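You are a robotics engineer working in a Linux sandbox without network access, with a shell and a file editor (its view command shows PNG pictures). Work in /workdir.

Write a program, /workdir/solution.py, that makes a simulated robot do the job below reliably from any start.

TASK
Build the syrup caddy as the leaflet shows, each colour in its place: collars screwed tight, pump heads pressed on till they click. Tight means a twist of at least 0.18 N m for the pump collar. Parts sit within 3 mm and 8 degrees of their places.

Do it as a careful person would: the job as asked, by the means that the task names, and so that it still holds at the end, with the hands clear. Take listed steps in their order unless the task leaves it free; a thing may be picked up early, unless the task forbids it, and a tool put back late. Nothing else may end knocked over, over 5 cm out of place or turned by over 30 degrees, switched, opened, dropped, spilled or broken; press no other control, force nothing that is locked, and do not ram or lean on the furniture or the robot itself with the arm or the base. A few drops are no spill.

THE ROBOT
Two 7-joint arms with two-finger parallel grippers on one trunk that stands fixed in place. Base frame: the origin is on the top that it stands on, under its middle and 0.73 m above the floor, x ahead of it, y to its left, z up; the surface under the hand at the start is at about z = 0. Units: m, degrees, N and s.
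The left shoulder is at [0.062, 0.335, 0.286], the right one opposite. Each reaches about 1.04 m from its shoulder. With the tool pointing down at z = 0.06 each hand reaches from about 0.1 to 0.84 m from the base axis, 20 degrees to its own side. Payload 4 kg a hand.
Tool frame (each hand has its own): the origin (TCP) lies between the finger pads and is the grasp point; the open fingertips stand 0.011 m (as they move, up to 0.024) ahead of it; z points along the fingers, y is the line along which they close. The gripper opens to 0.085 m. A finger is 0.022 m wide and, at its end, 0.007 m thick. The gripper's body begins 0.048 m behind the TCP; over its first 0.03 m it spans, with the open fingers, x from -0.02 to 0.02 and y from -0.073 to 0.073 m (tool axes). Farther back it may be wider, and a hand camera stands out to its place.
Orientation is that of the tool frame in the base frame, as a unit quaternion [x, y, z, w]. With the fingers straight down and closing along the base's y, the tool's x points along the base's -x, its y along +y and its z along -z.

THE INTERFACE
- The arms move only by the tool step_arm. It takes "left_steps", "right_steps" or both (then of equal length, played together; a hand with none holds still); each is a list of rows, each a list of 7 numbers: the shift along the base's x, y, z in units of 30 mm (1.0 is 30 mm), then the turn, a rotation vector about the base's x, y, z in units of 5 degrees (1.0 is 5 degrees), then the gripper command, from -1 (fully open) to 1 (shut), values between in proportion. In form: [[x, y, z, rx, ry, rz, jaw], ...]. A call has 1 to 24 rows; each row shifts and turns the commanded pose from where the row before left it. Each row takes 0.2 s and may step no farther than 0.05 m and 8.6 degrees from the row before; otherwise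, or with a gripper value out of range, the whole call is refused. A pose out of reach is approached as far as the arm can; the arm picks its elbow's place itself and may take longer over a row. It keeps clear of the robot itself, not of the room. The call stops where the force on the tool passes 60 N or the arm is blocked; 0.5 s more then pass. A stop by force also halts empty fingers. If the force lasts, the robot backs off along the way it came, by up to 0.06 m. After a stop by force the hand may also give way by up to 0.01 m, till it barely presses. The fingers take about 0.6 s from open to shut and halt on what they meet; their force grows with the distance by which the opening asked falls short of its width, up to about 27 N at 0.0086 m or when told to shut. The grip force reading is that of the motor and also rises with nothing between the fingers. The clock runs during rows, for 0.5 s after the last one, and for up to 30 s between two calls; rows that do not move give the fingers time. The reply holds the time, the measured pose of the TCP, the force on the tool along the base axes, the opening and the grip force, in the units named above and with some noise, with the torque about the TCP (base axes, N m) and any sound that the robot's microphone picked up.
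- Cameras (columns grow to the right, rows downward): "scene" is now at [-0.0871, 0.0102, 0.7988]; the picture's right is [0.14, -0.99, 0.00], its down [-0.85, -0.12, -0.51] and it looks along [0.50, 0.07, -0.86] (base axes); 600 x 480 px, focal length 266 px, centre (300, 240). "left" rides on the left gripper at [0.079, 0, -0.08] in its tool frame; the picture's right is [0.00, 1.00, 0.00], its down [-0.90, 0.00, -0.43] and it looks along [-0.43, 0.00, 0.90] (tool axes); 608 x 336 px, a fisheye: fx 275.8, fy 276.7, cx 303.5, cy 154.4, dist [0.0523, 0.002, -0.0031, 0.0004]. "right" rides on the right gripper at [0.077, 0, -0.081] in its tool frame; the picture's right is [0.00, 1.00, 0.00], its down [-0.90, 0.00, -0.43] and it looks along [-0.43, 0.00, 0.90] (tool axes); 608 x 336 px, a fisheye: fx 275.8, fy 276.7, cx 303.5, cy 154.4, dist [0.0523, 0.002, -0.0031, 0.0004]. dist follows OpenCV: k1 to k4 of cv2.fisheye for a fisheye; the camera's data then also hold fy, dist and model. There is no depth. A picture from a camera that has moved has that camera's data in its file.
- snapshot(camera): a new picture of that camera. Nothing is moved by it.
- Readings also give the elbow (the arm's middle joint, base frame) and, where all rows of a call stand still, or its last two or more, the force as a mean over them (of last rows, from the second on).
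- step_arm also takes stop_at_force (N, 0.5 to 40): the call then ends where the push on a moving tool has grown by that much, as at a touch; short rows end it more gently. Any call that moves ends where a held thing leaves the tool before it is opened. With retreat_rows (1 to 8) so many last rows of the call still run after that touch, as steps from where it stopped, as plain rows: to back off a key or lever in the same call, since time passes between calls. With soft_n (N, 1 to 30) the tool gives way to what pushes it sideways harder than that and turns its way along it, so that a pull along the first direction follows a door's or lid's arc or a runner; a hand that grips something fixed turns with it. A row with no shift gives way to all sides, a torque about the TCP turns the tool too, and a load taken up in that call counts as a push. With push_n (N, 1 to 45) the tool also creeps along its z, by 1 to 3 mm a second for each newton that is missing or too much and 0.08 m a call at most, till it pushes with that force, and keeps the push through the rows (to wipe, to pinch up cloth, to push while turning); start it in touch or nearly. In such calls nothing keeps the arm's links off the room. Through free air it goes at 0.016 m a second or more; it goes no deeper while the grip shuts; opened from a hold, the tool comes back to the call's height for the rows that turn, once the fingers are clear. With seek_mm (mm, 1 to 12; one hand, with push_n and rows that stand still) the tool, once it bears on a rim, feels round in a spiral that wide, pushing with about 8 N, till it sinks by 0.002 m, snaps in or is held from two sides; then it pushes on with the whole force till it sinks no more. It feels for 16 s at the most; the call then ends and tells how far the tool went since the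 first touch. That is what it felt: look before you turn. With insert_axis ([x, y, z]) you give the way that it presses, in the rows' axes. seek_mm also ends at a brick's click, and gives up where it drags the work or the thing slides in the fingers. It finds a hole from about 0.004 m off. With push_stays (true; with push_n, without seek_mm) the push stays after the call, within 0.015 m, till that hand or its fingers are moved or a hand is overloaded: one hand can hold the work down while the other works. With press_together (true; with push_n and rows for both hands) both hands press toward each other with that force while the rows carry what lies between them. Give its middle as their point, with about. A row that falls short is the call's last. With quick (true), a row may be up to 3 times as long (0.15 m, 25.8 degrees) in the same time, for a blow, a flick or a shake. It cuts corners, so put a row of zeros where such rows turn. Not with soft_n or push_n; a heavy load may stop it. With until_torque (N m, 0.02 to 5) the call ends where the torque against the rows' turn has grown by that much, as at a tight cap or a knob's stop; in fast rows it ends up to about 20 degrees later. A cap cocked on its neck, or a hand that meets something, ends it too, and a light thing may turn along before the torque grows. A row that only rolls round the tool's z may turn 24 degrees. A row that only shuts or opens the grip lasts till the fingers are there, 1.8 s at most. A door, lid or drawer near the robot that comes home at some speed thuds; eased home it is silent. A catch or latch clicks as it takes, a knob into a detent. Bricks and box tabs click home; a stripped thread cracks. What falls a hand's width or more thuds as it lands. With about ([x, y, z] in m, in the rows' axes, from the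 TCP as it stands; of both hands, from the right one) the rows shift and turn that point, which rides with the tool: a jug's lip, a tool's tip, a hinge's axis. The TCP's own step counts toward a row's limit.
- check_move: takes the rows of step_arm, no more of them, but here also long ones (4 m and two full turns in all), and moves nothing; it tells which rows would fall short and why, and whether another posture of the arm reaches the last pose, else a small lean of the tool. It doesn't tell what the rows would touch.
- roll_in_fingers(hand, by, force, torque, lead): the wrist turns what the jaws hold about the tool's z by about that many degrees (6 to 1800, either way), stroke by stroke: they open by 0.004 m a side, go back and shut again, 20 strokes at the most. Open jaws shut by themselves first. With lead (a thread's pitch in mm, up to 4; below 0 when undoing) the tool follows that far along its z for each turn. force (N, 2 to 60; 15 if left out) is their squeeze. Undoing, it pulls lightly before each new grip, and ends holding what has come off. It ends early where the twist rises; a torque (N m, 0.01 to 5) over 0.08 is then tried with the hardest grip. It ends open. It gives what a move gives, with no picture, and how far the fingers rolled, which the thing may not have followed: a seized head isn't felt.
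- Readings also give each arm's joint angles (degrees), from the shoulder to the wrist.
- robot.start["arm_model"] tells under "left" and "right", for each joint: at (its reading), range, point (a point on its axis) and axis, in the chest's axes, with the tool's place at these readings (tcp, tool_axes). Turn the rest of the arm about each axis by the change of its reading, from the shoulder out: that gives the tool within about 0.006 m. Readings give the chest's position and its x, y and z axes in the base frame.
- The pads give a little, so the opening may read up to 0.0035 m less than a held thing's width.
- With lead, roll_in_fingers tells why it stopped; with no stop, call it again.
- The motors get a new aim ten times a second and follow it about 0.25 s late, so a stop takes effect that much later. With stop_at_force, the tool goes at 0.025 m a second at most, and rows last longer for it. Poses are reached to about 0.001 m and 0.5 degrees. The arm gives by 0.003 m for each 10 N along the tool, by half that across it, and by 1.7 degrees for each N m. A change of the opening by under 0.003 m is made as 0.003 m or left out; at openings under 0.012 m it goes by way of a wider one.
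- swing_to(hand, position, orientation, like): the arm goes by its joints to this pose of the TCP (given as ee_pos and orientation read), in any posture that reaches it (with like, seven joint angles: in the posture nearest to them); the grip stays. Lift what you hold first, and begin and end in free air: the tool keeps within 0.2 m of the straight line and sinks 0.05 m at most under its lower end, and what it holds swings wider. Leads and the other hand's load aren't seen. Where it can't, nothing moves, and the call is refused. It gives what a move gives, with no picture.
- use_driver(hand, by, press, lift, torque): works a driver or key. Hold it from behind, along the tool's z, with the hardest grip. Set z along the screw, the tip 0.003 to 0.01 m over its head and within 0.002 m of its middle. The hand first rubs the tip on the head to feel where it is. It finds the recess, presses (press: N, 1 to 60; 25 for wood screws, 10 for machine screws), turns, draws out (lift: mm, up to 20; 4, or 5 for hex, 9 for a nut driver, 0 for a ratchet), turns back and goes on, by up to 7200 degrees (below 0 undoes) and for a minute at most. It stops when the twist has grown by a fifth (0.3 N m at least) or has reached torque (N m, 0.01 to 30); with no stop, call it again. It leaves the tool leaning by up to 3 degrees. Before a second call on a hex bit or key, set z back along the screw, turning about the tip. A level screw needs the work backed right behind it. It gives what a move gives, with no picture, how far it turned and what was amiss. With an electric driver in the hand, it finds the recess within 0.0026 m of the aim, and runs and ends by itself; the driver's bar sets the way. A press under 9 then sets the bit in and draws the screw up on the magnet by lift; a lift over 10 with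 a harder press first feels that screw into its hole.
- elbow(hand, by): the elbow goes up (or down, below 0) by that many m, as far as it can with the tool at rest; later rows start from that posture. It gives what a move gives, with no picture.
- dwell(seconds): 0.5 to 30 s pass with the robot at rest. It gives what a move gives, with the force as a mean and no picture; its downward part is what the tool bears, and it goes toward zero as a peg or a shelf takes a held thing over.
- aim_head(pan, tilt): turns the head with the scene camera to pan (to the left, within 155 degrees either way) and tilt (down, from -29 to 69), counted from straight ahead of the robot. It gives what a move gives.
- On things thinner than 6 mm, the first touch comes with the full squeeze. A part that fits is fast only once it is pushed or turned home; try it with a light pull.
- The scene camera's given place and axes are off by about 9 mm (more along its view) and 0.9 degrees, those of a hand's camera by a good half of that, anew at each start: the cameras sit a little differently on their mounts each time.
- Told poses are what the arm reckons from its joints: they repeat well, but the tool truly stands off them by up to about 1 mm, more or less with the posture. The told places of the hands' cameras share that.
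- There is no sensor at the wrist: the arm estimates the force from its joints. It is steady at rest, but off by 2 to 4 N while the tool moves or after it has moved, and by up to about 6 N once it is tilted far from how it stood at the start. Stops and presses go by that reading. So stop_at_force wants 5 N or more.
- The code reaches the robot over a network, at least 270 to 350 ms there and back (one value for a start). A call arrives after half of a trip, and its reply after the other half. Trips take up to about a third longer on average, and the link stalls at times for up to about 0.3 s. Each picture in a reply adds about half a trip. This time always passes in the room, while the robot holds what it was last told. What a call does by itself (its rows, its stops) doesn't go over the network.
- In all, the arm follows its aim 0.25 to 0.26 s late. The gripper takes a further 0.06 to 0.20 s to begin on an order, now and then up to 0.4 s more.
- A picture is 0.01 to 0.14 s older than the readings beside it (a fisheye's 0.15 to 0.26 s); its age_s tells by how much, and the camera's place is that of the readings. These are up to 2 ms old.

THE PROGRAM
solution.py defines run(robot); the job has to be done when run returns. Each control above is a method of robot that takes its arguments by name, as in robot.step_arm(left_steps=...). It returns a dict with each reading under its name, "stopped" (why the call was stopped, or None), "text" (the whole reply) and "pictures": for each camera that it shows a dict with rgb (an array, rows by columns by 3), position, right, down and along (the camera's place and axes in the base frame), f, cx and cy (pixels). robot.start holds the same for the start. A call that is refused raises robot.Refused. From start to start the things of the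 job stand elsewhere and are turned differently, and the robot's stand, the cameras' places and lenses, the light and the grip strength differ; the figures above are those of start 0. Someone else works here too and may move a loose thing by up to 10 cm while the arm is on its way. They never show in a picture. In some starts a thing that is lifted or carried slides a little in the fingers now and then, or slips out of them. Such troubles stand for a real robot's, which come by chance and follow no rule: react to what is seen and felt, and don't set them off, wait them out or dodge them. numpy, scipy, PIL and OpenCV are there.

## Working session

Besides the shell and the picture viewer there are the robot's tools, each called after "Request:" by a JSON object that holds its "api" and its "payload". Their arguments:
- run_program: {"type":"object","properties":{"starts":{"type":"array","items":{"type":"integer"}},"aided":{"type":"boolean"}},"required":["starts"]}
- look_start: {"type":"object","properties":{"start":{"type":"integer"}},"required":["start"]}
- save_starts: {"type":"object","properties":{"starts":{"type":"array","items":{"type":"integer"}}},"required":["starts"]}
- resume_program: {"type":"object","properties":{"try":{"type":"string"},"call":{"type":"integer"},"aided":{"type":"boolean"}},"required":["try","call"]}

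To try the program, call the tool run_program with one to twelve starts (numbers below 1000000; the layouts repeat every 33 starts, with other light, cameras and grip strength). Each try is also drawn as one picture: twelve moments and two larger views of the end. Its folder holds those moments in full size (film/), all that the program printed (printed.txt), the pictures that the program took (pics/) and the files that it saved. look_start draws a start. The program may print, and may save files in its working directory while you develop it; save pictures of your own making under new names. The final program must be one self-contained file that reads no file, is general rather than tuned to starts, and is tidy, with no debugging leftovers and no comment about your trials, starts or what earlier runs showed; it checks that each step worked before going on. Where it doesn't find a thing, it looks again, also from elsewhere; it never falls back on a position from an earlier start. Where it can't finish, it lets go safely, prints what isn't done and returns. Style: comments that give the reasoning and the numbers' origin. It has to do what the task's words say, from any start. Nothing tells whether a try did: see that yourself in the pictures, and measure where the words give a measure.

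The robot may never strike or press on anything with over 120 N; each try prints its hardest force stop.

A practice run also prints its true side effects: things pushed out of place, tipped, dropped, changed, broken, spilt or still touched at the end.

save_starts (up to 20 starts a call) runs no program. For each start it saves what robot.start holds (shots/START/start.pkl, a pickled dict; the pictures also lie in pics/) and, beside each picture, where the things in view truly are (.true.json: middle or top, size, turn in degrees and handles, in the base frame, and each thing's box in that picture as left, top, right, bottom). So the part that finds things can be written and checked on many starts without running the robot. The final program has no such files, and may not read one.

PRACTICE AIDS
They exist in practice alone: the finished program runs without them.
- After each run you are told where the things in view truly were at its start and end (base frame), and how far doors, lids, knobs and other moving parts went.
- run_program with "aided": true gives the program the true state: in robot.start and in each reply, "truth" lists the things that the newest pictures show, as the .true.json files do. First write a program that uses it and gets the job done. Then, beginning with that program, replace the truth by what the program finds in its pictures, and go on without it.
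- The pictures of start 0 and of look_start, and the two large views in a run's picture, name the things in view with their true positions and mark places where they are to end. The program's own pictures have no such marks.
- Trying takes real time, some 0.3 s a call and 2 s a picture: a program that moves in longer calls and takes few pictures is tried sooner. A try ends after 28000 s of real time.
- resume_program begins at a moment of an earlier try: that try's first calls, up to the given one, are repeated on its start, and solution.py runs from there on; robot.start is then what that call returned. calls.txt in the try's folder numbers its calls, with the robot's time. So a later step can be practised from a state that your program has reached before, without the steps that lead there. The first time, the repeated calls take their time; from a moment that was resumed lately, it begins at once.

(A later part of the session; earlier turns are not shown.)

```bash
cd /workdir; cat src/p2_view.py src/p3_fit.py
```

```text
# ---------------------------------------------------------------------------------------- pictures

class View:
    """One picture of a hand's fisheye camera."""

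    def __init__(self, number, picture, camera, tool, opening):
        self.number, self.camera, self.tool, self.opening = number, camera, tool, opening
        self.rgb = picture['rgb']
        self.focal = np.array([picture['f'], picture['fy']], np.float32)
        self.middle = np.array([picture['cx'], picture['cy']], np.float32)
        self.series = np.r_[picture['dist'][::-1], 1.0].astype(np.float32)
        self.told = shift(*picture['position'])
        self.told[:3, :3] = Rotation.from_matrix(np.c_[picture['right'], picture['down'], picture['along']]).as_matrix()
        self._clear, self._masks = None, {}

    @property
    def pose(self):
        return self.told @ self.camera.mount

    @property
    def eye(self):
        return self.pose[:3, 3]

    def project(self, points):
        pose = self.pose.astype(np.float32)
        x, y, z = pose[:3, :3].T @ (points.reshape(-1, 3).T.astype(np.float32) - pose[:3, 3:])
        aside = np.sqrt(x * x + y * y) + 1e-12
        angle = np.minimum(np.arctan2(aside, z), 1.6)
        scale = angle * np.polyval(self.series, angle * angle) / aside
        return (self.middle + self.focal * np.stack([x * scale, y * scale], -1)).reshape(*points.shape[:-1], 2)

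    def rays(self, pixels):
        """Unit rays in the camera's own axes."""
        flat = (pixels - self.middle) / self.focal
        angle = bent = norm(flat) + 1e-12
        for _ in range(8):
            angle = bent / np.polyval(self.series, angle ** 2)
        return np.c_[flat * (np.sin(angle) / bent)[:, None], np.cos(angle)]

    @property
    def clear(self):
        """The pixels that show the room: inside the lens's circle and not behind the own fingers."""
        if self._clear is None:
            rows, columns = self.rgb.shape[:2]
            self._clear = np.zeros((rows, columns), np.uint8)
            cv2.circle(self._clear, (columns // 2, rows // 2), 316, 1, -1)
            balls = hand_balls(self.opening)
            balls = balls[balls[:, 2] > -0.09]
            centres = carry(self.tool, balls[:, :3])
            sizes = 1.15 * self.focal[0] * (balls[:, 3] + MM) / norm(centres - self.eye)
            for pixel, size in zip(self.project(centres), sizes):
                cv2.circle(self._clear, tuple(np.rint(pixel).astype(int).tolist()), int(size + 1), 0, -1)
            self._clear[[0, 1, -2, -1]] = self._clear[:, [0, 1, -2, -1]] = 0
        return self._clear

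    def cover(self, thing):
        """Takes a held thing's pixels out of those that show the room."""
        for prism in thing.shape:
            rim = cv2.convexHull(np.rint(self.project(carry(thing.pose, prism.corners))).astype(np.int32))
            cv2.fillConvexPoly(self.clear, rim, 0)
            cv2.polylines(self.clear, [rim], True, 0, 3)

    def mask(self, colour):
        """How well each pixel matches a colour, in 255ths. Labels and highlights on the syrup colours are filled in."""
        if colour not in self._masks:
            mask = (255 * likeness(colour, self.rgb / self.camera.white)).astype(np.uint8)
            if colour in COLOURS:
                rims, _ = cv2.findContours((mask > 127).astype(np.uint8), cv2.RETR_EXTERNAL, cv2.CHAIN_APPROX_SIMPLE)
                cv2.drawContours(mask, rims, -1, 255, -1)
            self._masks[colour] = mask
        return self._masks[colour]

    def read(self, image, pixels):
        """The nearest pixels of an image of this view; those outside it read its border."""
        x, y = np.rint(pixels[..., 0]).astype(int), np.rint(pixels[..., 1]).astype(int)
        return image[y.clip(0, image.shape[0] - 1), x.clip(0, image.shape[1] - 1)]

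    def colours(self, pixels):
        """Interpolated colours at rows of pixels, scaled so that white paper is 1."""
        return cv2.remap(self.rgb, pixels.astype(np.float32), None, cv2.INTER_LINEAR) / self.camera.white


@dataclass
class Camera:
    mount: np.ndarray = field(default_factory=shift)    # its true pose in the frame of the told one
    white: np.ndarray = field(default_factory=lambda: np.full(3, 150, np.float32))


def calibrate(views):
    """Sets the camera's mount so that rays to the same spot meet, and returns those spots.

    The told mount is off by up to 10 mm. Views that differ in yaw, pitch and place pin all six figures.
    """
    sift = cv2.SIFT_create(contrastThreshold=0.012, enable_precise_upscale=True)
    found = []
    for view in views:
        keys, marks = sift.detectAndCompute(cv2.cvtColor(view.rgb, cv2.COLOR_RGB2GRAY), view.clear)
        found.append((view.rays(np.array([key.pt for key in keys])), np.sqrt(marks / marks.sum(1, keepdims=True))))
    pairs = [(i, j, found[i][0][best.queryIdx], found[j][0][best.trainIdx])
             for i, j in itertools.combinations(range(len(views)), 2)
             for best, second in cv2.BFMatcher().knnMatch(found[i][1], found[j][1], k=2)
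             if best.distance < 0.8 * second.distance]
    first, other, first_rays, other_rays = map(np.array, zip(*pairs))
    told = np.array([view.told for view in views])

    def mount(figures):
        pose = shift(*figures[:3])
        pose[:3, :3] = Rotation.from_rotvec(figures[3:]).as_matrix()
        return pose

    def meet(figures):
        """By how many pixels each pair of rays misses, where they come closest, and whether that is sound."""
        poses = told @ mount(figures)
        a = np.einsum('nij,nj->ni', poses[first, :3, :3], first_rays)
        b = np.einsum('nij,nj->ni', poses[other, :3, :3], other_rays)
        base, across = poses[other, :3, 3] - poses[first, :3, 3], cross(a, b)
        sine = norm(across)
        ranges = np.array([np.sum(cross(base, ray) * across, 1) / sine ** 2 for ray in (b, a)])
        miss = np.sum(base * across, 1) / sine / np.hypot(*ranges) * views[0].focal[0]
        sound = (ranges.min(0) > 0.1) & (ranges.max(0) < 0.8) & (sine > 0.1)
        return miss, poses[first, :3, 3] + a * ranges[0][:, None], sound

    figures = np.zeros(6)
    for gate in (12, 4, 1.5):
        miss, spots, sound = meet(figures)
        good = sound & (np.abs(miss) < gate)
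        figures = least_squares(lambda f: meet(f)[0][good], figures, loss='cauchy', f_scale=gate / 4, x_scale=MM).x
    if good.sum() < 300:
        raise Trouble('too few spots to calibrate the camera')
    views[0].camera.mount = mount(figures)
    for view in views:
        view._clear = None
    return spots[good]


# --------------------------------------------------------------------------------- fitting outlines

def ramp(value, zero, one):
    return np.minimum(np.maximum((value - zero) / (one - zero), 0), 1)


def likeness(colour, rgb):
    """How well white-balanced pixels match a colour, from 0 to 1.

    Shade hardly changes the logarithms of red over green and of green over blue. Measured as (red, yellow):
    lime (-0.55, 1.0), mango (0.45, 1.2), ginger (1.1, 0.2), cloth (0.2, 0.9), boards (0.2, 0.35), top (0.2, 0.15).
    Highlights draw each of them toward (0, 0).
    """
    logs = np.log(rgb + 0.03)
    red, yellow = logs[..., 0] - logs[..., 1], logs[..., 1] - logs[..., 2]
    light = np.maximum(rgb[..., 0], rgb[..., 1])
    if colour == 'lime':
        return ramp(red, -0.08, -0.25) * ramp(yellow, 0.0, 0.2)
    if colour == 'mango':
        shaded = ramp(red - 0.12 * yellow, 0.17, 0.27) * ramp(yellow, 0.45, 0.7) * ramp(yellow - red, 0.0, 0.2)
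        shining = ramp(light, 1.15, 1.35) * ramp(red, 0.15, 0.25) * ramp(yellow - 0.4 * red, 0.0, 0.08)
        return np.maximum(shaded, shining)
    if colour == 'ginger':
        return ramp(red - 0.8 * yellow, 0.17, 0.35) * ramp(red, 0.22, 0.4)
    if colour == 'cloth':
        return ramp(yellow, 0.5, 0.7) * ramp(red - 0.12 * yellow, 0.22, 0.14) * ramp(red, -0.05, 0.05)
    if colour == 'board':
        return ramp(yellow - 0.5 * red, 0.12, 0.2) * ramp(yellow, 0.75, 0.6) * ramp(red, 0.03, 0.1)
    grey = ramp(red + yellow, 0.26, 0.12) * ramp(red - yellow, -0.4, -0.2)
    if colour == 'black':
        return ramp(light, 0.5, 0.33) * ramp(red + yellow, 0.45, 0.25) * ramp(red - yellow, -0.6, -0.3)
    if colour == 'white':
        return grey * ramp(light, 0.5, 0.62) * ramp(red + yellow, -0.2, -0.1)
    return grey


class Screens:
    """The boxes round some things' prisms, to tell what they hide."""

    def __init__(self, things, grow=0.0):
        boxes = [(thing.pose @ shift(*prism.middle), prism.half + grow) for thing in things for prism in thing.shape]
        self.poses = np.array([pose for pose, _ in boxes]).reshape(-1, 4, 4)
        self.halves = np.array([half for _, half in boxes]).reshape(-1, 3)

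    def hide(self, points, eye):
        if not len(points):
            return np.zeros(0, bool)
        # Only the boxes that reach into the cone from the eye to the points need testing.
        to_boxes, ahead = self.poses[:, :3, 3] - eye, unit(points.mean(0) - eye)
        widths = np.degrees(np.pi / 2 * norm(self.halves) / norm(to_boxes))
        near = angle_between(to_boxes, ahead) < widths + angle_between(points - eye, ahead).max()
        axes, halves = self.poses[near, :3, :3].transpose(2, 0, 1), self.halves[near].T[..., None]
        start, way = -np.sum(axes * to_boxes[near], -1, keepdims=True), axes @ (points - eye).T + 1e-12
        a, b = (-halves - start) / way, (halves - start) / way
        enter, leave = np.minimum(a, b).max(0), np.maximum(a, b).min(0)
        return ((enter < leave) & (enter < 1) & (leave > 0)).any(0)


def outline(thing, pose, eye, spacing):
    """Points on the thing's edges as seen from the eye, `spacing` radians apart.

    Returns the points, their outward normals and whether each lies on the outer outline.
    """
    ahead = unit(carry(pose, thing.middle) - eye)
    right = unit(cross(ahead, np.eye(3)[np.argmin(np.abs(ahead))]))
    axes = np.array([right, cross(ahead, right), ahead]).T
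    rims = [rim for rim, way in RIMS.get(thing.kind, ()) if pose[:3, :3] @ way @ unit(eye - carry(pose, rim.middle)) > 0.2]
    points, normals, hulls = [], [], []
    for prism in thing.shape + rims:
        corners = (carry(pose, prism.corners) - eye) @ axes
        flat = 1000 * corners[:, :2] / corners[:, 2:].clip(0.01)
        ring = corners[cv2.convexHull(flat.astype(np.float32), returnPoints=False)[:, 0]]
        after = np.concatenate([ring[1:], ring[:1]])
        hulls.append(unit(cross(after, ring)))
        run = np.append(0, np.cumsum(norm(unit(after) - unit(ring))))
        at = np.interp(np.arange(spacing / 2, run[-1], spacing), run, np.arange(len(run)))
        edge, part = at.astype(int), (at % 1)[:, None]
        points.append(ring[edge] * (1 - part) + after[edge] * part)
        normals.append(hulls[-1][edge])
    counts = [len(some) for some in points]
    on_rim = np.repeat(np.arange(len(points)) >= len(thing.shape), counts)
    on_label = on_rim & np.repeat([prism.half[2] > 0 for prism in thing.shape + rims], counts)
    points, normals = np.concatenate(points), np.concatenate(normals)
    beside = unit(points) + 0.005 * normals
    outer = np.all([(sides @ beside.T).max(0) > 0 for sides in hulls[:len(thing.shape)]], 0)
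    points = points @ axes.T + eye
    keep = outer != on_rim
    if thing.kind == 'caddy':
        # Walls and mouths are darker than the faces that look up, so all normals are to point from dark to light.
        owner, height = np.repeat(np.arange(len(counts)), counts), carry(inverse(pose), points)[:, 2]
        tops = np.array([prism.corners[-1, 2] for prism in thing.shape + rims])
        keep, on_label = on_rim | ((owner > 0) & (height < tops[owner] - MM)), owner == len(thing.shape)
        outer[:] = False
    if thing.kind in ('caddy', 'pump'):     # only these hide some of their own inner edges
        keep[keep & ~outer] = ~Screens([thing.placed(pose)], -0.8 * MM).hide(points[keep & ~outer], eye)
    normals[on_label] *= -1                 # the colour ends at a label just as at the outline
    return points[keep], normals[keep] @ axes.T, (outer | on_label)[keep]


def find_edges(colour, view, points, normals, outer, span):
    """Along each normal, within `span` pixels: how many pixels off the edge is, how distinct, and whether in view."""
    step = 1.0 if span > 3 else 0.5
    offsets = np.arange(-span - 3, span + 3.01, step)
    pixels = view.project(points)
    across = view.project(points + normals * (norm(points - view.eye) / view.focal[0])[:, None]) - pixels
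    rgb = view.colours(pixels[:, None] + offsets[:, None] * across[:, None])

    def at(values, by):
        return values[:, int((3 + by) / step):][:, :int(2 * span / step) + 1]

    match = likeness('grey' if colour == 'white' else colour, rgb)      # white is grey in the shade
    inside, outside = (at(match, -1.5) + at(match, -3)) / 2, (at(match, 2) + at(match, 3)) / 2
    change = at(rgb, 1) - at(rgb, -1)
    contrast = norm(change) / (norm(at(rgb, 0)) + 0.1)
    if colour in COLOURS:
        # Faces seen at a grazing angle are washed out, so an edge counts a little even without the colour inside it.
        strength = (0.3 + 0.7 * inside) * (1 - outside) * (contrast + 0.2 * (span > 3) * (at(match, -1) - at(match, 1)).clip(0))
    elif colour == 'black':
        strength = (0.8 * inside + 0.2) * contrast * (change.sum(-1) > 0)
    else:
        strength = (inside + 0.05) * np.sqrt(contrast) * (0.65 - 0.3 * outside)
    strength = np.where(outer[:, None], strength, contrast * (0.3 + 0.7 * np.maximum(inside, outside)))
    if colour == 'metal':
        strength = (0.3 + 0.7 * outside) * contrast * (change.sum(-1) > 0)
    offsets = at(offsets[None], 0)[0]
    best = offsets[np.argmax(strength * np.exp(-0.5 * (offsets / span) ** 2), 1)]
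    near = np.abs(offsets - best[:, None]) <= 1.01
    peak = (strength * near).max(1)
    weights = near * (strength - 0.6 * peak[:, None]).clip(0) + 1e-9
    seen = view.read(view.clear, pixels - 2 * across) & view.read(view.clear, pixels + 2 * across)
    return weights @ offsets / weights.sum(1), ramp(peak, 0.05, 0.22), seen > 0


def fit(thing, pose, views, screens, slack, spans=(8, 8, 5, 3, 2, 2), frame=None):
    """Moves a pose till the thing's outline lies on the edges in the pictures.

    `slack` holds how far it is likely to be off: three shifts in mm and three turns in degrees, along the
    axes of `frame` (the base's if left out). Returns the pose and the share of the outline that was found.
    """
    axes = np.eye(3) if frame is None else frame[:3, :3]
    scale = np.r_[np.multiply(slack[:3], MM), np.radians(slack[3:])]
    pose, so_far, share = pose.copy(), np.zeros(6), 0.0
    for span in spans:
        centre, rows, unseen = carry(pose, thing.middle), [], 0
        for view in views:
            spacing = np.clip(thing.reach / norm(centre - view.eye) / 14, 0.006, 0.02) * (2 if span > 3 else 1)
            points, normals, outer = outline(thing, pose, view.eye, spacing)
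            offsets, distinct, seen = find_edges(thing.colour, view, points, normals, outer, span)
            seen &= ~screens.hide(points, view.eye) & (outer | (span <= 5) | (thing.kind == 'caddy'))
            slope = np.c_[normals @ axes, cross(points - centre, normals) @ axes] * scale
            rows.append(np.c_[slope * (view.focal[0] / norm(points - view.eye))[:, None], offsets, distinct][seen])
            unseen += np.sum(~seen)
        rows = np.concatenate(rows or [np.zeros((0, 8))])
        if len(rows) < 8:
            return pose, 0.0
        slopes, offsets, distinct = rows[:, :6], rows[:, 6], rows[:, 7]
        step = np.zeros(6)
        for noise in (span, span / 2, span / 4):
            # Neighbouring points err alike, so each counts as a fifth of a measurement.
            weights = distinct / (1 + ((offsets - slopes @ step) / noise) ** 2) ** 2 / noise ** 2 / 5
            step = np.linalg.solve((slopes.T * weights) @ slopes + np.eye(6), (slopes.T * weights) @ offsets - so_far)
        so_far += step
        found = distinct / (1 + (offsets - slopes @ step) ** 2)
        share = found.sum() / (len(rows) + 0.15 * unseen)
        if thing.kind == 'caddy':
            # Its long edges still match after a push along them, so the short ones have to match too.
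            short = (unit(slopes[:, :3] / scale[:3]) @ pose[:3, 0]) ** 2
            share = min(share, found @ short / short.sum())
        spin = Rotation.from_rotvec(axes @ (step * scale)[3:]).as_matrix()
        pose[:3, :3], pose[:3, 3] = spin @ pose[:3, :3], spin @ (pose[:3, 3] - centre) + centre + axes @ (step * scale)[:3]
    return pose, share


def search(thing, pose, view, screens, slack, frame=None, tries=16):
    """As fit, for one close picture. Edges lie near each other there, so it also tries from starts round the best so far."""
    axes = np.eye(3) if frame is None else frame[:3, :3]
    best = fit(thing, pose, [view], screens, slack, (12, 8, 5, 5, 3, 2), frame)
    for k, figures in enumerate(np.random.default_rng(0).normal(size=(tries, 6)) * slack):
        start, figures = (pose, figures) if k < tries / 2 else (best[0], figures / 3)
        centre, spin = carry(start, thing.middle), axes @ figures[3:]
        start = shift(*centre + axes @ figures[:3] * MM) @ turn(unit(spin), norm(spin)) @ shift(*-centre) @ start
        best = max(best, fit(thing, start, [view], screens, slack, (12, 8, 5, 5, 3, 2)[2 * (k >= tries / 2):], frame), key=lambda found: found[1])
    return best
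```

```bash
cd /workdir; cat src/p5_arm.py; cat dev/hooks.py dev/mk.sh dev/L dev/world.py dev/off.py
```

```text
# ---------------------------------------------------------------------------------------- the arms

class Chain:
    """An arm's kinematics, in radians. Its joints turn about z and y by turns when it points straight up."""

    def __init__(self, model, chest):
        self.at = np.radians(model['at'])
        self.limits = np.radians(model['range']).T
        self.points, self.axes = carry(chest, np.array(model['point'])), unit(np.array(model['axis']) @ chest[:3, :3].T)
        tool = shift(*model['tcp'])
        tool[:3, :3] = Rotation.from_matrix(np.transpose(model['tool_axes'])).as_matrix()
        self.tool = chest @ tool
        (self.raised,), (points,), (axes,) = self.forward(np.zeros((1, 7)))
        self.shoulder, self.signs = points[1], np.rint(axes.sum(1))
        self.lengths = np.diff(np.r_[points[1::2, 2], self.raised[2, 3]])      # upper arm, forearm, wrist to TCP

    def forward(self, joints):
        """For rows of joint angles: the tool's poses, and a point on each joint's axis with that axis."""
        pose, points, axes = np.tile(np.eye(4), (len(joints), 1, 1)), [], []
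        for point, axis, angles in zip(self.points, self.axes, (joints - self.at).T):
            points.append(pose[:, :3, :3] @ point + pose[:, :3, 3])
            axes.append(pose[:, :3, :3] @ axis)
            pose[:, :3, :3] = pose[:, :3, :3] @ Rotation.from_rotvec(angles[:, None] * axis).as_matrix()
            pose[:, :3, 3] = points[-1] - pose[:, :3, :3] @ point
        return pose @ self.tool, np.stack(points, 1), np.stack(axes, 1)

    def solve(self, tools):
        """Joint angles for tool poses, with the elbow on top, and by how many degrees they stay within their range."""
        upper, fore, hand = self.lengths
        x, y, z = (tools[:, :3, 3] - hand * tools[:, :3, 2] - self.shoulder).T
        bend = np.arccos(np.clip((x * x + y * y + z * z - upper ** 2 - fore ** 2) / (2 * upper * fore), -1, 1))
        pan, lift = np.arctan2(y, x), np.arctan2(np.hypot(x, y), z) - np.arctan2(fore * np.sin(bend), upper + fore * np.cos(bend))
        forearm = Rotation.from_euler('ZY', np.c_[pan, lift + bend]).as_matrix()
        wrist = np.swapaxes(forearm, 1, 2) @ tools[:, :3, :3] @ self.raised[:3, :3].T
        way = np.where(wrist[:, 0, 2] < -0.4 * np.abs(wrist[:, 1, 2]), -1, 1)   # keeps the forearm's roll small
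        joints = self.signs * np.c_[pan, lift, 0 * pan, bend, np.arctan2(way * wrist[:, 1, 2], way * wrist[:, 0, 2]),
                                    way * np.arccos(wrist[:, 2, 2].clip(-1, 1)), np.arctan2(way * wrist[:, 2, 1], -way * wrist[:, 2, 0])]
        for _ in range(4):      # the links' small sideways offsets are left to Newton's method
            reached, points, axes = self.forward(joints)
            error = np.c_[tools[:, :3, 3] - reached[:, :3, 3],
                          cross(reached[:, :3, :3].swapaxes(1, 2), tools[:, :3, :3].swapaxes(1, 2)).sum(1) / 2]
            rates = np.concatenate([cross(axes, reached[:, None, :3, 3] - points), axes], 2)
            rates[:, 2] = 0
            joints = joints + (rates @ np.linalg.solve(rates.swapaxes(1, 2) @ rates + 1e-5 * np.eye(6), error[..., None]))[..., 0]
        # The robot shifts its elbow when a joint nears an end; a straight wrist or elbow makes it swing too.
        room = np.c_[joints - self.limits[0], self.limits[1] - joints, np.abs(joints[:, [3, 5]]) - 0.15].min(1)
        return joints, np.where(norm(error) < MM, np.degrees(room), -90)

    def balls(self, joints):
        """The tool's poses, and balls that fill the arm from the middle of the upper arm to the hand."""
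        tools, points, _ = self.forward(joints)
        knots = [points[:, 2], points[:, 3], points[:, 5], tools[:, :3, 3] - 0.18 * tools[:, :3, 2]]
        centres = np.concatenate([np.linspace(a, b, count, axis=1) for a, b, count in zip(knots, knots[1:], (4, 8, 4))], 1)
        return tools, np.concatenate([centres, np.full((*centres.shape[:2], 1), 0.05)], 2)


def carry_balls(poses, balls):
    return np.concatenate([carry(poses, balls[..., :3]), np.broadcast_to(balls[..., 3:], (len(poses), balls.shape[-2], 1))], 2)


def rod(start, end, width):
    """An obstacle in the shape of a round bar; the width is in mm."""
    return Thing('robot', pose=shift(*start) @ inverse(resting(end - start)),
                 shape=[Prism(-width / 2, norm(end - start) / MM + width / 2, width)])


class Arm:
    """One arm with its hand and camera, and the calls that move it."""

    def __init__(self, name, robot, readings, world):
        self.name, self.robot, self.readings, self.world = name, robot, readings, world
        chest = shift(*readings['chest position'])
        chest[:3, :3] = np.transpose(readings['chest axes'])
        self.chain = Chain(readings['arm_model'][name], chest)
        self.side = np.sign(self.chain.shoulder[1])
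        self.park = tool_pose(0.35, 0.31 * self.side, 0.66, 180, -35)      # so high that the other arm can work under it
        self.parked = self.outline(self.chain.solve(self.park[None])[0][0])
        self.camera = Camera()
        self.other = None
        self.jaw = -1.0
        self.held = self.grasp = self.width = None      # the part in the hand, the tool's pose in its frame, its width
        self.mishaps = 0                                # how often something went wrong with this grasp

    @property
    def tool(self):
        pose = shift(*self.readings[f'{self.name}_ee_pos'])
        pose[:3, :3] = Rotation.from_quat(self.readings[f'{self.name}_orientation']).as_matrix()
        return pose

    @property
    def joints(self):
        return np.radians(self.readings[f'{self.name}_joint angles'])

    @property
    def opening(self):
        return self.readings[f'{self.name}_grip_width']

    def outline(self, joints):
        """The arm and hand in a posture, as obstacles for the other arm."""
        (tool,), (points,), _ = self.chain.forward(joints[None])
        hand = Thing('robot', pose=tool, shape=[Prism(-90, 24, 44, 150), Prism(-180, -75, 160, 100, x=20)])
        knots = [points[1], points[3], points[5], tool[:3, 3] - 0.18 * tool[:3, 2]]
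        return [rod(a, b, 105) for a, b in zip(knots, knots[1:])] + [hand]

    def load(self):
        """Balls in the tool's frame that stand for the hand and for what it holds."""
        balls = hand_balls(self.opening)
        if self.held is None:
            return balls
        corners = carry(inverse(self.grasp), self.held.corners[::3])
        return np.r_[balls, np.c_[corners, np.full(len(corners), 2 * MM)]]

    def call(self, control, **arguments):
        """Runs a control and keeps its readings. Raises if the part in the hand got lost meanwhile."""
        try:
            reply = getattr(self.robot, control)(**arguments)
        except self.robot.Refused as refusal:
            raise Trouble(f'{control} was refused: {refusal}') from None
        self.readings.update(reply)
        if self.held is not None:
            part = self.held
            part.pose = self.tool @ inverse(self.grasp)
            if self.opening < 0.15 * self.width or 'left the' in (reply['stopped'] or ''):
                self.held, part.sure, part.since = None, False, len(self.world.views)
                raise Trouble(f'the {part} slipped out of the fingers')
            if self.opening < self.width - 5 * MM:
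                self.width = self.opening
                raise Trouble(f'the {part} slid to a narrower place in the fingers')
        return reply

    def rows(self, target, step):
        start = self.tool
        move = target[:3, 3] - start[:3, 3]
        spin = Rotation.from_matrix(target[:3, :3] @ start[:3, :3].T).as_rotvec(degrees=True)
        count = int(max(norm(move) / step, norm(spin) / 6)) + 1
        return [np.r_[move / count / 0.03, spin / count / 5, self.jaw].tolist()] * count

    def line(self, target, step=0.04, **options):
        """Moves the tool in a straight line, `step` a row. Returns the last reply."""
        rows = self.rows(target, step)
        for first in range(0, len(rows), 24):
            reply = self.call('step_arm', **{f'{self.name}_steps': rows[first:first + 24]}, **options)
            if reply['stopped']:
                break
        return reply

    def go(self, target, within=0.5 * MM, **options):
        """A straight move that has to arrive. Rows count from the last aim, so a second try takes out what is left."""
        for _ in range(3):
            if norm(target[:3, 3] - self.tool[:3, 3]) < within and np.abs(target - self.tool).max() < max(0.006, 5 * within):
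                return
            stopped = self.line(target, **options)['stopped']
            if stopped:
                raise Trouble(f'the {self.name} hand was stopped: {stopped}')
        if norm(target[:3, 3] - self.tool[:3, 3]) > within + 2 * MM:
            raise Trouble(f"the {self.name} hand doesn't get to its place")

    def grip(self, opening):
        self.jaw = float(np.clip(1 - 2 * opening / 0.085, -1, 1))
        self.call('step_arm', **{f'{self.name}_steps': [[0, 0, 0, 0, 0, 0, self.jaw]]})

    def make_ready(self, opening):
        """Sets the fingers for the next grasp. Before they narrow, they are lifted from whatever they let go."""
        if opening < self.opening - 2 * MM:
            self.rise()
        self.grip(opening)

    def feel_in(self, force):
        """Feels in a spiral for the hole that the held part has missed, and pushes it in."""
        return self.call('step_arm', **{f'{self.name}_steps': [[0, 0, 0, 0, 0, 0, self.jaw]] * 2},
                         push_n=force, seek_mm=4, insert_axis=[0, 0, -1])

    def swing(self, joints):
        (tool,), _, _ = self.chain.forward(joints[None])
        stopped = self.call('swing_to', hand=self.name, position=tool[:3, 3].tolist(), like=np.degrees(joints).tolist(),
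                            orientation=Rotation.from_matrix(tool[:3, :3]).as_quat().tolist())['stopped']
        if stopped:
            raise Trouble(f'the {self.name} arm was stopped: {stopped}')

    def sweep(self, start, end, obstacles):
        """How far the arm and its load keep from everything along a swing; nothing where the tool would sag."""
        joints = np.linspace(start, end, int(np.degrees(np.abs(end - start).max()) / 3) + 3)
        tools, links = self.chain.balls(joints)
        sag = min(tools[0, 2, 3], tools[-1, 2, 3]) - tools[:, 2, 3].min()
        gaps = self.world.clearance(np.concatenate([links, carry_balls(tools, self.load())], 1), obstacles)
        return gaps if sag < 0.04 else gaps - 1

    def travel(self, target):
        """Swings the tool to a pose in free air, by way of another posture if the direct way is barred.

        The way keeps 20 mm from everything, or at least nearly as far as its two ends are.
        """
        (end,), (room,) = self.chain.solve(target[None])
        if room < 0:
            raise Trouble(f"the {self.name} arm can't reach there")
        if np.degrees(np.abs(end - self.joints).max()) < 1:
            return
        obstacles = [thing for thing in self.world.things if thing is not self.held] + self.other.outline(self.other.joints)
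        random, refusals = np.random.default_rng(0), 0
        for spread in np.r_[0, np.linspace(0.1, 0.8, 200)]:
            start = self.joints
            via = (start + end) / 2 + spread * random.normal(size=7) * (1, 0.7, 0, 0.7, 0.3, 0.5, 1)
            legs = [end] if spread == 0 else [via.clip(self.chain.limits[0] + 0.1, self.chain.limits[1] - 0.1), end]
            gaps = np.concatenate([self.sweep(a, b, obstacles) for a, b in zip([start] + legs, legs)])
            if gaps.min() > max(-0.5, min(0.02, gaps[0] - 2 * MM, gaps[-1] - 2 * MM)):
                try:
                    for joints in legs:
                        self.swing(joints)
                    return
                except Trouble as trouble:
                    refusals += 1
                    if 'refused' not in str(trouble) or refusals > 4:
                        raise
        raise Trouble(f'no free way for the {self.name} arm')

    def raised(self, tools, balls=None):
        """The tool's poses lifted till the hand and its load pass over all that stands on the top."""
        balls = carry_balls(tools.reshape(-1, 4, 4), self.load() if balls is None else balls)
        lift = (self.world.skyline(self.held) - (balls[..., 2] - balls[..., 3]).min(1)).clip(0)
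        return moved(tools, np.outer(lift, UP).reshape(tools.shape[:-2] + (3,)))

    def rise(self):
        self.go(self.raised(self.tool), within=10 * MM)

    def rest(self):
        if np.abs(self.tool - self.park).max() > 0.03:
            self.rise()
            self.travel(self.park)

    def look(self):
        """Takes a picture. A fisheye's picture is up to 0.26 s old, less than the pause that ends each move."""
        picture = self.robot.snapshot(camera=self.name)['pictures'][self.name]
        view = View(len(self.world.views), picture, self.camera, self.tool, self.opening)
        self.world.views.append(view)
        return view


# ---- development hooks (not part of the final program) ----
import builtins, pickle, time, traceback, sys, os
cv2.setNumThreads(1)
_log = open('log.txt', 'w'); _J = []; _truths = []; _truth = {}
def log(*a): builtins.print('%6.1f %5.0f' % (_J[0].arms[0].readings['time'] if _J else 0, time.process_time()), *a, file=_log, flush=True)
def print(*a): log('PRINT', *a); builtins.print(*[str(x)[:90] for x in a])
def P(T): return '[%.1f %.1f %.1f|t%.1f y%.1f]' % (*(T[:3, 3] * 1000), tilt_of(T), yaw_of(T))
def _f(x):
    if isinstance(x, np.ndarray): return P(x) if x.shape == (4, 4) else str(np.round(x, 4)) if x.size < 8 else '<arr>'
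    if isinstance(x, dict): return ' | '.join(l for l in x.get('text', '').split('\n') if not l.startswith(('left_', 'right_', 'time', 'chest', 'head pan')))[:330]
    if isinstance(x, Arm): return x.name
    if isinstance(x, Thing): return str(x)
    if isinstance(x, View): return 'v%d' % x.number
    if isinstance(x, Grasp): return 'G%s' % (x.style,)
    if isinstance(x, (tuple, list)): return '(' + ' '.join(_f(y) for y in x[:6]) + ')'
    if isinstance(x, float): return '%.4g' % x
    return str(x)
def _wrap(cls, name, after=None, enter=False):
    old = getattr(cls, name)
    def new(self, *a, **k):
        if enter: log('>', name, _f(a))
        try: r = old(self, *a, **k)
        except Trouble as e: log('!', name, _f(a), e); raise
        if not enter or after: log('=', name, _f(a), '->', _f(r), after(self, r, *a) if after else '')
        return r
    setattr(cls, name, new)
_NAMES = {'bottle': 'bottle', 'pump': 'syrup pump', 'collar': 'collar', 'head': 'pump head', 'plate': 'name plate', 'caddy': 'caddy'}
def _err(t):
    c = [x for x in _truth.get('t') or [] if _NAMES[t.kind] in x['name'] and (t.kind not in ('bottle', 'plate') or t.colour in x['name'])]
    if t.pose is None: return 'none'
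    if not c: return P(t.pose)
    m = carry(t.pose, np.array([.013, 0, .0115])) if t.kind == 'head' else t.centre
    x = min(c, key=lambda x: norm(m - x['centre']))
    return '%s ERR%s true t%s y%s' % (P(t.pose), ((m - x['centre']) * 1000).round(1), x['tilt'], x['yaw'])
_call = Arm.call; _n = [0]
def call(self, control, **k):
    try: return _call(self, control, **k)
    finally:
        r = self.readings; h = self.name; _n[0] += 1
        log('  ', _n[0], control, h[0], {a: (len(b) if 'steps' in a else b) for a, b in k.items() if a not in ('hand', 'position', 'orientation', 'like')}, P(self.tool), 'F', r[h + '_contact_force'], 'w', r[h + '_grip_width'],
            'q', np.round(r[h + '_joint angles']).astype(int).tolist(), r.get('stopped') or '', *[(a, r.pop(a)) for a in ('heard', 'fingers rolled', 'strokes') if a in r])
Arm.call = call
class _Spy:
    def __init__(s, r): s._r = r
    def __getattr__(s, a): return getattr(s._r, a)
    def snapshot(s, **k):
        r = s._r.snapshot(**k); _n[0] += 1; t = r.get('truth'); _truth['t'] = t['things'] if isinstance(t, dict) else t; _truths.append(_truth['t']); return r
_fit = fit
def fit(thing, pose, views, *a, **k):
    r = _fit(thing, pose, views, *a, **k)
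    if len(views) == 1 and not _quiet and sys._getframe(1).f_code.co_name in ('confirm', 'measure_held', 'measure_seat', 'check', 'tighten', 'review'): _note('fit', thing, views[0], pose, r, a[1:])
    return r
def _note(w, thing, v, pose, r, a): log('    ' + w, thing, _f(v), P(pose), '->', P(r[0]), 'share %.2f' % r[1]); _fits.append((v.number, thing.kind, thing.colour, pose, r[0], r[1], a))
_search = search; _quiet = []
def search(thing, pose, view, *a):
    _quiet.append(1); r = _search(thing, pose, view, *a); _quiet.pop()
    if len(a) < 4: _note('search', thing, view, pose, r, a[1:])
    return r
_fits = []
_wrap(Job, 'recognise', lambda s, r, t, *_: _err(t)); _wrap(Job, 'confirm', lambda s, r, t, v: _err(t))
_wrap(Job, 'measure_held', lambda s, r, a: _err(a.held) + ' inhand ' + P(inverse(a.grasp))); _wrap(Job, 'measure_seat', lambda s, r, p, v: 'caddy ' + _err(s.world.caddy))
_wrap(Job, 'lower', lambda s, r, a, p, *_: 'high %.1f' % ((a.held.pose - p)[2, 3] * 1000)); _wrap(Arm, 'feel_in', lambda s, r, *_: ''); _wrap(Planner, 'to_pick'); _wrap(Planner, 'to_go_on'); _wrap(Job, 'check', lambda s, r, p, v: _err(p))
for _m in ('find', 'look_at', 'survey', 'build_in', 'set_down', 'hand_over', 'tighten', 'insert', 'press_head', 'get_rid', 'review', 'aim_spout'): _wrap(Job, _m, enter=True)
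_init = Job.__init__
def init(self, robot): _init(self, robot); _J.append(self)
Job.__init__ = init
_cks = []
def _state(j):
    w = j.world
    T = [(t.kind, t.colour, t.pose, None if t.kind in SHAPES else [p.__dict__ for p in t.shape], t.seat, t.built, t.fast, t.sure, t.since, j.parts.index(t) if t in j.parts else -1) for t in w.things]
    return dict(call=_n[0], time=j.arms[0].readings['time'], things=T, walls=w.walls, order=w.order, n=len(w.views), jaws=[a.jaw for a in j.arms],
                readings={k: v for k, v in j.arms[0].readings.items() if k not in ('pictures', 'truth')})
_bi = Job.build_in
def build_in(self, part):
    if all(a.held is None for a in self.arms): _cks.append(_state(self)); log('CK', len(_cks) - 1, 'call', _n[0])
    return _bi(self, part)
Job.build_in = build_in
def restore(j, D, k):
    c = D['cks'][k]; w = j.world; w.things[:] = []; parts = {}
    for kind, colour, pose, shape, seat, built, fast, sure, since, i in c['things']:
        if shape:
            prisms = [Prism.__new__(Prism) for _ in shape]
            for p, d in zip(prisms, shape): p.__dict__ = d
        t = Thing(kind, colour, pose, prisms if shape else None, seat, built, fast, sure, since); w.things.append(t)
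        if i >= 0: parts[i] = t
        if kind in ('caddy', 'leaflet'): setattr(w, kind, t)
    j.parts = [parts[i] for i in sorted(parts)]; w.walls, w.order, w.floor, w.bumps = c['walls'], c['order'], D['floor'], D['bumps']
    j.arms[0].readings.update(c['readings']); _n[0] = c['call']
    for a, jaw, d in zip(j.arms, c['jaws'], (D['views'][0], D['views'][len(SURVEY)])): a.jaw, a.camera.mount, a.camera.white = jaw, d['mount'], d['white']
    for i, d in enumerate(D['views'][:c['n']]):
        v = View.__new__(View); v.__dict__.update({k: d[k] for k in ('rgb', 'tool', 'opening', 'focal', 'middle', 'series', 'told')}, number=i, _clear=None, _masks={})
        v.camera = j.arms[not np.array_equal(d['mount'], j.arms[0].camera.mount)].camera; w.views.append(v); _truths.append(D['truths'][i])
RESUME = None
def dump():
    w = _J[0].world
    V = [dict(rgb=v.rgb, tool=v.tool, opening=v.opening, focal=v.focal, middle=v.middle, series=v.series, told=v.told, mount=v.camera.mount, white=v.camera.white) for v in w.views]
    pickle.dump(dict(views=V, fits=_fits, truths=_truths, things=[(t.kind, t.colour, t.pose) for t in w.things], walls=w.walls, floor=w.floor, bumps=w.bumps, cks=_cks), open('dump.pkl', 'wb'))
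_run = run
def run(robot):
    spy = _Spy(robot)
    if RESUME:
        D = pickle.load(open('/workdir/runs/%s/dump.pkl' % RESUME[0], 'rb')); spy.start = D['cks'][RESUME[1]]['readings']
        Job.learn_room = lambda j: restore(j, D, RESUME[1])
    try: _run(spy)
    except Exception: log(traceback.format_exc()); builtins.print('CRASH', traceback.format_exc()[-300:])
    finally: log('end'); dump()
cd /workdir; cat src/p*.py dev/hooks.py $1 > solution.py; python3 -m py_compile solution.py && rm -rf __pycache__; wc -l solution.py
#!/bin/sh
# L run from to [grep -v pattern]
awk -v a=$2 -v b=$3 '$1>=a && $1<=b' /workdir/runs/$1/log.txt | grep -Ev "${4:-ZZZ}" | sed -E "s/\{'(left|right)_steps': /{/; s/'stop_at_force'/sf/; s/ q \[[^]]*\]//; s/stopped in row ([0-9]+) \((left|right) hand\): the force on the tool changed by as much as asked.*/TOUCH\1/; s/^ *([0-9]+)\.[0-9] +[0-9]+ +/\1 /; s/step_arm/st/; s/swing_to/sw/; s/ \{\}//" | cut -c1-${W:-200}
"""rebuild the world of a run's survey offline"""
from off import *
import contextlib
class _R:
    class Refused(Exception): pass
def job_of(run,learn=True):
    D=load(run); n=int(run.split('start')[1]); r=_R(); r.start=pickle.load(open('/workdir/shots/%d/start.pkl'%(n%33),'rb'))
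    j=Job(r); w=j.world; w.views=D['V'][:18]; D['T']={x['name']+str(i):x for i,x in enumerate(ALLT[n%33])} if n%33 in ALLT else None
    if learn:
        f=f'/workdir/tmp/sp_{run}.pkl'
        if os.path.exists(f): sp=pickle.load(open(f,'rb'))
        else:
            sp=[]
            for vs in (w.views[:9],w.views[9:18]):
                keep=vs[0].camera.mount; vs[0].camera.mount=Camera().mount; sp.append(calibrate(vs))
            sp=(np.concatenate(sp),[w.views[0].camera.mount,w.views[9].camera.mount]); pickle.dump(sp,open(f,'wb'))
        w.views[0].camera.mount,w.views[9].camera.mount=sp[1]
        j.survey=lambda arm:arm.name; j.find_missing=lambda:None
        old=M.calibrate; M.calibrate=lambda name:sp[0] if name=='left' else np.zeros((0,3))
        try: j.learn_room()
        finally: M.calibrate=old
    return j,D
"""offline harness"""
import sys,glob,pickle,time,os
src=''.join(open(f).read() for f in sorted(glob.glob('/workdir/src/p*.py')))
open('/workdir/tmp/all%d.tmp'%os.getpid(),'w').write(src); os.replace('/workdir/tmp/all%d.tmp'%os.getpid(),'/workdir/tmp/all.py')
sys.path.insert(0,'/workdir/tmp'); sys.path.insert(0,'/workdir/dev')
sys.dont_write_bytecode=True
from all import *
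import all as M
from viz import sheet
ALLT=pickle.load(open('/workdir/tmp/allt.pkl','rb'))
RUNS={int(d.split('start')[1]):d for d in sorted(glob.glob('/workdir/runs/00[89]_start*')+glob.glob('/workdir/runs/01[01]_start*')) if os.path.exists(d+'/shots.pkl')}
def qpose(p,q):
    T=shift(*p); T[:3,:3]=Rotation.from_quat(q).as_matrix(); return T
def views_of(n,cache=True):
    S=pickle.load(open(RUNS[n]+'/shots.pkl','rb')); cams={h:Camera() for h in('left','right')}
    V=[View(i,s,cams[s['cam']],qpose(s['read'][s['cam']+'_ee_pos'],s['read'][s['cam']+'_orientation']),s['read'][s['cam']+'_grip_width']) for i,s in enumerate(S)]
    f=f'/workdir/tmp/c{n}.pkl'
    if cache and os.path.exists(f): C=pickle.load(open(f,'rb'))
    else:
        C={}
        for h in cams: sp=calibrate([v for v in V if v.camera is cams[h]]); C[h]=(cams[h].mount,sp)
        pickle.dump(C,open(f,'wb'))
    for h in cams: cams[h].mount=C[h][0]
    return V,np.concatenate([C[h][1] for h in cams])
def bright(im,g=.7): return (255*(im/255.)**g).astype(np.uint8)
def draw(v,things,im=None,k=1,W=None,col=(0,255,255)):
    if im is None: im=cv2.resize(bright(v.rgb),None,fx=k,fy=k,interpolation=cv2.INTER_CUBIC)
    for t in things:
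        if (t.centre-v.eye)@v.pose[:3,2]<0.03: continue
        p,_,_=outline(t,t.pose,v.eye,0.008)
        if W is not None: p=p[~W.screens(t).hide(p,v.eye)]
        for x,y in (v.project(p)+.5)*k-.5: cv2.circle(im,(int(round(x)),int(round(y))),0,col,-1)
    return im
def crop(v,t,W=None,k=3,r=45,things=None):
    im=draw(v,things or [t],k=k,W=W); x,y=np.rint(v.project(t.centre)*k).astype(int); R=r*k
    im=cv2.copyMakeBorder(im,R,R,R,R,0); x=np.clip(x,0,608*k); y=np.clip(y,0,336*k); return np.ascontiguousarray(im[y:y+2*R,x:x+2*R])
NAMES={'bottle':'bottle','pump':'syrup pump','collar':'collar','head':'pump head','plate':'name plate','caddy':'caddy'}
def tcentre(t): return carry(t.pose,np.array([.013,0,.0115])) if t.kind=='head' else t.centre
def err(t,L):
    c=[x for x in L if NAMES[t.kind] in x['name'] and (t.kind not in('bottle','plate') or t.colour in x['name'])]
    x=min(c,key=lambda x:norm(tcentre(t)-x['centre'])); e=(tcentre(t)-x['centre'])*1000
    dy=0
    if x['tilt']<3 and t.kind in('bottle','head','plate','caddy'):
        per={'bottle':90,'plate':180}.get(t.kind,360); dy=(yaw_of(t.pose)-x['yaw']+(90 if t.kind=='head' else 0)+per/2)%per-per/2
    return e,dy,tilt_of(t.pose),x['tilt']
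def load(run):
    D=pickle.load(open(f'/workdir/runs/{run}/dump.pkl','rb')); V=[]; cams={}
    for i,d in enumerate(D['views']):
        v=View.__new__(View); v.number=i; v.tool=d['tool']; v.opening=d['opening']; v.rgb=d['rgb']; v.focal=d['focal']; v.middle=d['middle']; v.series=d['series']; v.told=d['told']
        v.camera=cams.setdefault(d['mount'].tobytes(),Camera(d['mount'],d['white'])); v._clear=None; v._masks={}; V.append(v)
    D['V']=V; return D
def showfits(D,nums,k=2,box=None,kinds=None):
    ims=[]
    for n in nums:
        v=D['V'][n]; im=cv2.resize(bright(v.rgb),None,fx=k,fy=k,interpolation=cv2.INTER_CUBIC); best={}
        for f in D['fits']:
            if f[0]==n and (kinds is None or f[1] in kinds) and f[5]>=best.get(f[1:3],(0,)*6)[5]: best[f[1:3]]=f
        for f in best.values(): draw(v,[Thing(f[1],f[2],f[4])],im,k,col=(255,0,255) if f[1]=='caddy' else (0,255,255))
        if box: im=im[box[1]*k:box[3]*k,box[0]*k:box[2]*k]
        im=np.ascontiguousarray(im); cv2.putText(im,str(n),(4,16),0,.6,(255,255,0),2); ims.append(im)
    return ims
def save(name,ims,cols=2):
    h=max(i.shape[0] for i in ims); w=max(i.shape[1] for i in ims); rows=-(-len(ims)//cols); S=np.zeros((rows*h,cols*w,3),np.uint8)
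    for j,i in enumerate(ims): S[j//cols*h:][:i.shape[0],j%cols*w:][:,:i.shape[1]]=i
    cv2.imwrite('/workdir/tmp/'+name+'.png',S[...,::-1])
```

```bash
cd /workdir; grep -n "PRINT" runs/014_start0/log.txt | cut -c1-150 | head -5; t=$(grep PRINT runs/014_start0/log.txt | head -1 | awk '{print int($1)}'); W=170 dev/L 014_start0 $((t-14)) $((t+150)) ' sw |  st ' | head -40
```

```text
162: 281.1    47 PRINT Trying again: the white pump slipped out of the fingers.
220: 509.6    97 PRINT Trying again: the white pump can't be found.
276: 752.5   179 PRINT Trying again: the white pump can't be found.
330:1020.5   292 PRINT Trying again: the white pump can't be found.
386:1334.7   438 PRINT Trying again: no way was found to get the white pump to its place.
269 101 sw l [428.0 -142.2 197.5|t179.7 y-69.1] F [0.9, -1.6, -1.1] w 0.0255 
270 103 st l {2, sf: 12} [428.3 -142.3 187.3|t179.6 y-69.2] F [1.7, -3.1, 2.2] w 0.0255 
270 fit white pump v34 [428.1 -142.9 9.3|t0.3 y5.8] -> [426.5 -144.0 9.3|t0.2 y5.9] share 0.71
270 = confirm (white pump v34) -> True [426.5 -144.0 9.3|t0.2 y5.8] ERR[-0.5 -0.8  0.3] true t0 y-88.0
272 105 st l {1} [426.2 -142.7 188.1|t179.4 y-69.2] F [1.3, -1.8, 0.7] w 0.0255 
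276 106 st l {13, sf: 9} [426.3 -144.1 137.5|t179.7 y-69.1] F [0.7, 1.0, 1.1] w 0.0255 
277 107 st l {1, sf: 9} [426.2 -143.9 137.4|t179.7 y-69.1] F [-0.1, 0.5, 2.0] w 0.0255 
278 108 st l {1} [426.6 -143.8 137.9|t179.6 y-69.1] F [2.1, 0.2, 2.1] w 0.0117 
281 109 st l {9} [426.6 -143.3 274.8|t179.7 y-69.2] F [-0.1, -0.9, -0.2] w 0.0 stopped in row 8 (left hand): the held thing left the tool; the commanded pose is now the m
281 ! build_in (white pump) the white pump slipped out of the fingers
281 PRINT Trying again: the white pump slipped out of the fingers.
281 CK 4 call 109
281 > build_in (white pump)
281 > find (white pump)
281 > look_at ([ 0.4266 -0.1433  0.04  ])
282 110 st l {2} [426.8 -143.2 334.9|t179.6 y-69.2] F [-0.3, 1.4, -1.7] w 0.0 
286 111 sw l [350.1 310.2 659.8|t145.0 y0.1] F [0.9, -1.9, -0.4] w 0.0 
289 112 sw r [475.4 -58.2 328.6|t164.9 y60.1] F [1.5, 0.9, 0.4] w 0.0681 
296 114 sw r [234.3 -213.0 329.4|t150.1 y-160.2] F [1.7, 0.3, 2.0] w 0.0681 
300 116 sw r [415.2 -133.3 327.0|t179.7 y140.0] F [0.0, 0.3, 0.8] w 0.0681 
300 = recognise (white pump) -> 0.325 [375.5 18.2 0.0|t0.1 y1.0] ERR[ 35.5 164.1  -9. ] true t0 y-88.0
300 > look_at ([0.3755 0.0181 0.04  ])
309 118 sw r [349.6 -309.9 660.3|t144.8 y0.1] F [2.2, 1.4, 0.2] w 0.0681 
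313 119 sw l [414.3 84.8 198.1|t149.9 y59.9] F [-0.4, 2.5, 1.8] w 0.0 
317 121 sw l [447.2 -8.1 198.5|t150.0 y-19.9] F [3.7, 2.8, -0.6] w 0.0 
321 123 sw l [362.1 -56.9 198.2|t150.0 y-100.1] F [0.3, -0.6, -1.3] w 0.0 
321 = recognise (white pump) -> 0.3047 [106.7 -275.0 -1.5|t6.3 y-94.9] ERR[-153.9 -120.   -10.9] true t0 y-88.0
321 > survey (right)
330 125 sw l [350.2 309.9 660.2|t145.1 y0.1] F [-0.5, -1.3, -1.6] w 0.0 
338 126 sw r [420.3 -59.6 239.9|t157.9 y-170.3] F [1.3, -0.1, -0.1] w 0.0681 
341 128 sw r [400.2 -100.1 269.3|t179.9 y180.0] F [2.0, 1.4, 0.5] w 0.0681 
343 130 sw r [329.7 -30.1 229.8|t168.3 y-165.0] F [1.8, 0.9, 0.1] w 0.0681 
346 132 sw r [419.9 -290.7 300.1|t179.7 y170.2] F [1.2, 0.9, 0.1] w 0.0681 
352 134 sw r [449.6 0.6 259.3|t169.8 y125.2] F [2.4, -0.3, 0.3] w 0.0681 
355 136 sw r [329.9 -220.5 290.6|t179.7 y85.1] F [1.7, 1.7, 0.1] w 0.0681 
360 138 sw r [360.0 -299.9 289.8|t179.7 y10.2] F [2.1, 2.0, 0.7] w 0.0681 
365 140 sw r [299.7 -79.9 270.1|t179.7 y-10.0] F [3.0, 0.5, -0.1] w 0.0681 
370 142 sw r [419.4 -199.8 270.3|t175.0 y-114.9] F [0.9, 1.8, 1.1] w 0.0681 
370 = recognise (white pump) -> 0.4676 [631.1 378.3 3.3|t83.7 y50.8] ERR[160.7 468.2 -67.1] true t3 y-77.0
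370 > look_at ([0.5877 0.3252 0.0109])
```

```bash
cd /workdir; for s in 1 12; do echo == $s; grep -E "to_pick|to_go_on|PRINT" runs/014_start$s/log.txt | grep -E "plate|PRINT" | cut -c1-170 | head -12; done; echo; grep -hE "to_go_on" runs/01[34]_start*/log.txt | grep -oE "\((build|stage|pass|clear)" | sort | uniq -c; for f in runs/014_start*; do echo $f $(grep -E "to_pick" $f/log.txt | grep -vE "build" | sed -E 's/.*to_pick \(([a-z]+ [a-z]+)\) -> \((left|right) G\([^)]*\) ([a-z]+).*/\1:\3/' | uniq | tr '\n' ',' | cut -c1-200); done
```

```text
== 1
1279.2   116 PRINT Trying again: the mango head doesn't go in.
1420.7   138 PRINT Trying again: the mango head doesn't go in.
1547.1   161 = to_pick (ginger plate) -> (right G(0, 25, 90) stage [339.4 38.3 12.8|t0.3 y-90.1]) 
1614.0   164 = to_pick (lime plate) -> (right G(0, 25, 90) build [339.7 38.8 12.9|t0.3 y-90.1]) 
1672.2   166 = to_pick (mango plate) -> (right G(0, 25, 90) build [339.5 -49.1 13.1|t0.4 y-90.3]) 
1728.5   173 = to_pick (mango plate) -> (right G(0, 25, 90) build [339.5 -49.1 13.1|t0.4 y-90.3]) 
1756.2   174 ! to_pick (mango plate) no way was found to get the mango plate to its place
1756.2   174 PRINT Trying again: no way was found to get the mango plate to its place.
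1775.0   176 ! to_pick (mango plate) no way was found to get the mango plate to its place
1775.0   176 PRINT Trying again: no way was found to get the mango plate to its place.
1791.8   177 ! to_pick (mango plate) no way was found to get the mango plate to its place
1791.8   177 PRINT Trying again: no way was found to get the mango plate to its place.
== 12
1189.6   104 = to_pick (ginger plate) -> (right G(0, 25, 90) stage [352.8 74.9 11.7|t0.3 y-88.0]) 
1245.4   109 = to_pick (ginger plate) -> (left G(0, 25, 90) build [359.1 -101.0 11.5|t0.3 y-88.0]) 
1299.5   112 = to_pick (lime plate) -> (right G(0, 25, 90) build [355.2 75.3 12.0|t0.3 y-87.9]) 
1354.5   119 = to_pick (mango plate) -> (right G(0, 25, 90) build [356.4 -11.3 12.1|t0.3 y-87.7]) 
1416.3   127 = to_pick (mango plate) -> (right G(0, 25, 90) build [356.4 -11.3 12.1|t0.3 y-87.7]) 
1478.9   129 PRINT Trying again: the mango plate doesn't go in.
1754.9   162 ! to_pick (mango plate) no way was found to get the mango plate to its place
1754.9   162 PRINT Trying again: no way was found to get the mango plate to its place.
1771.3   166 = to_pick (mango plate) -> (right G(3, 270, 90) pass G(1, 0, 0)) 
1839.3   170 ! to_go_on (left) no way was found to get the mango plate to its place
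1839.3   170 PRINT Trying again: no way was found to get the mango plate to its place.
1839.3   170 ! to_go_on (left) no way was found to get the mango plate to its place

    209 (build
      6 (pass
     28 (stage
runs/014_start0 1334.7 438 ! to_pick (white pump) no way was found to get the white pump to its place,1763.2 593 ! to_pick (white pump) no way was found to get the white pump to its place,2061.6 736 ! to_pick (
runs/014_start1 ginger bottle:stage,mango bottle:stage,ginger plate:stage,1756.2 174 ! to_pick (mango plate) no way was found to get the mango plate to its place,1775.0 176 ! to_pick (mango plate) no way was foun
runs/014_start11 ginger bottle:stage,lime bottle:pass,mango bottle:pass, 881.9 98 ! to_pick (black collar) no way was found to get the black collar to its place,
runs/014_start12 mango head:pass,ginger plate:stage,1754.9 162 ! to_pick (mango plate) no way was found to get the mango plate to its place,mango plate:pass,
runs/014_start24 ginger plate:stage,
runs/014_start30 ginger head:pass, 963.7 79 ! to_pick (lime head) no way was found to get the lime head to its place,3202.3 337 ! to_pick (lime head) no way was found to get the lime head to its place,3221.2 34
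runs/014_start4 lime head:pass,ginger plate:stage,
runs/014_start5 ginger plate:stage,
runs/014_start6 ginger bottle:pass,
runs/014_start8
```

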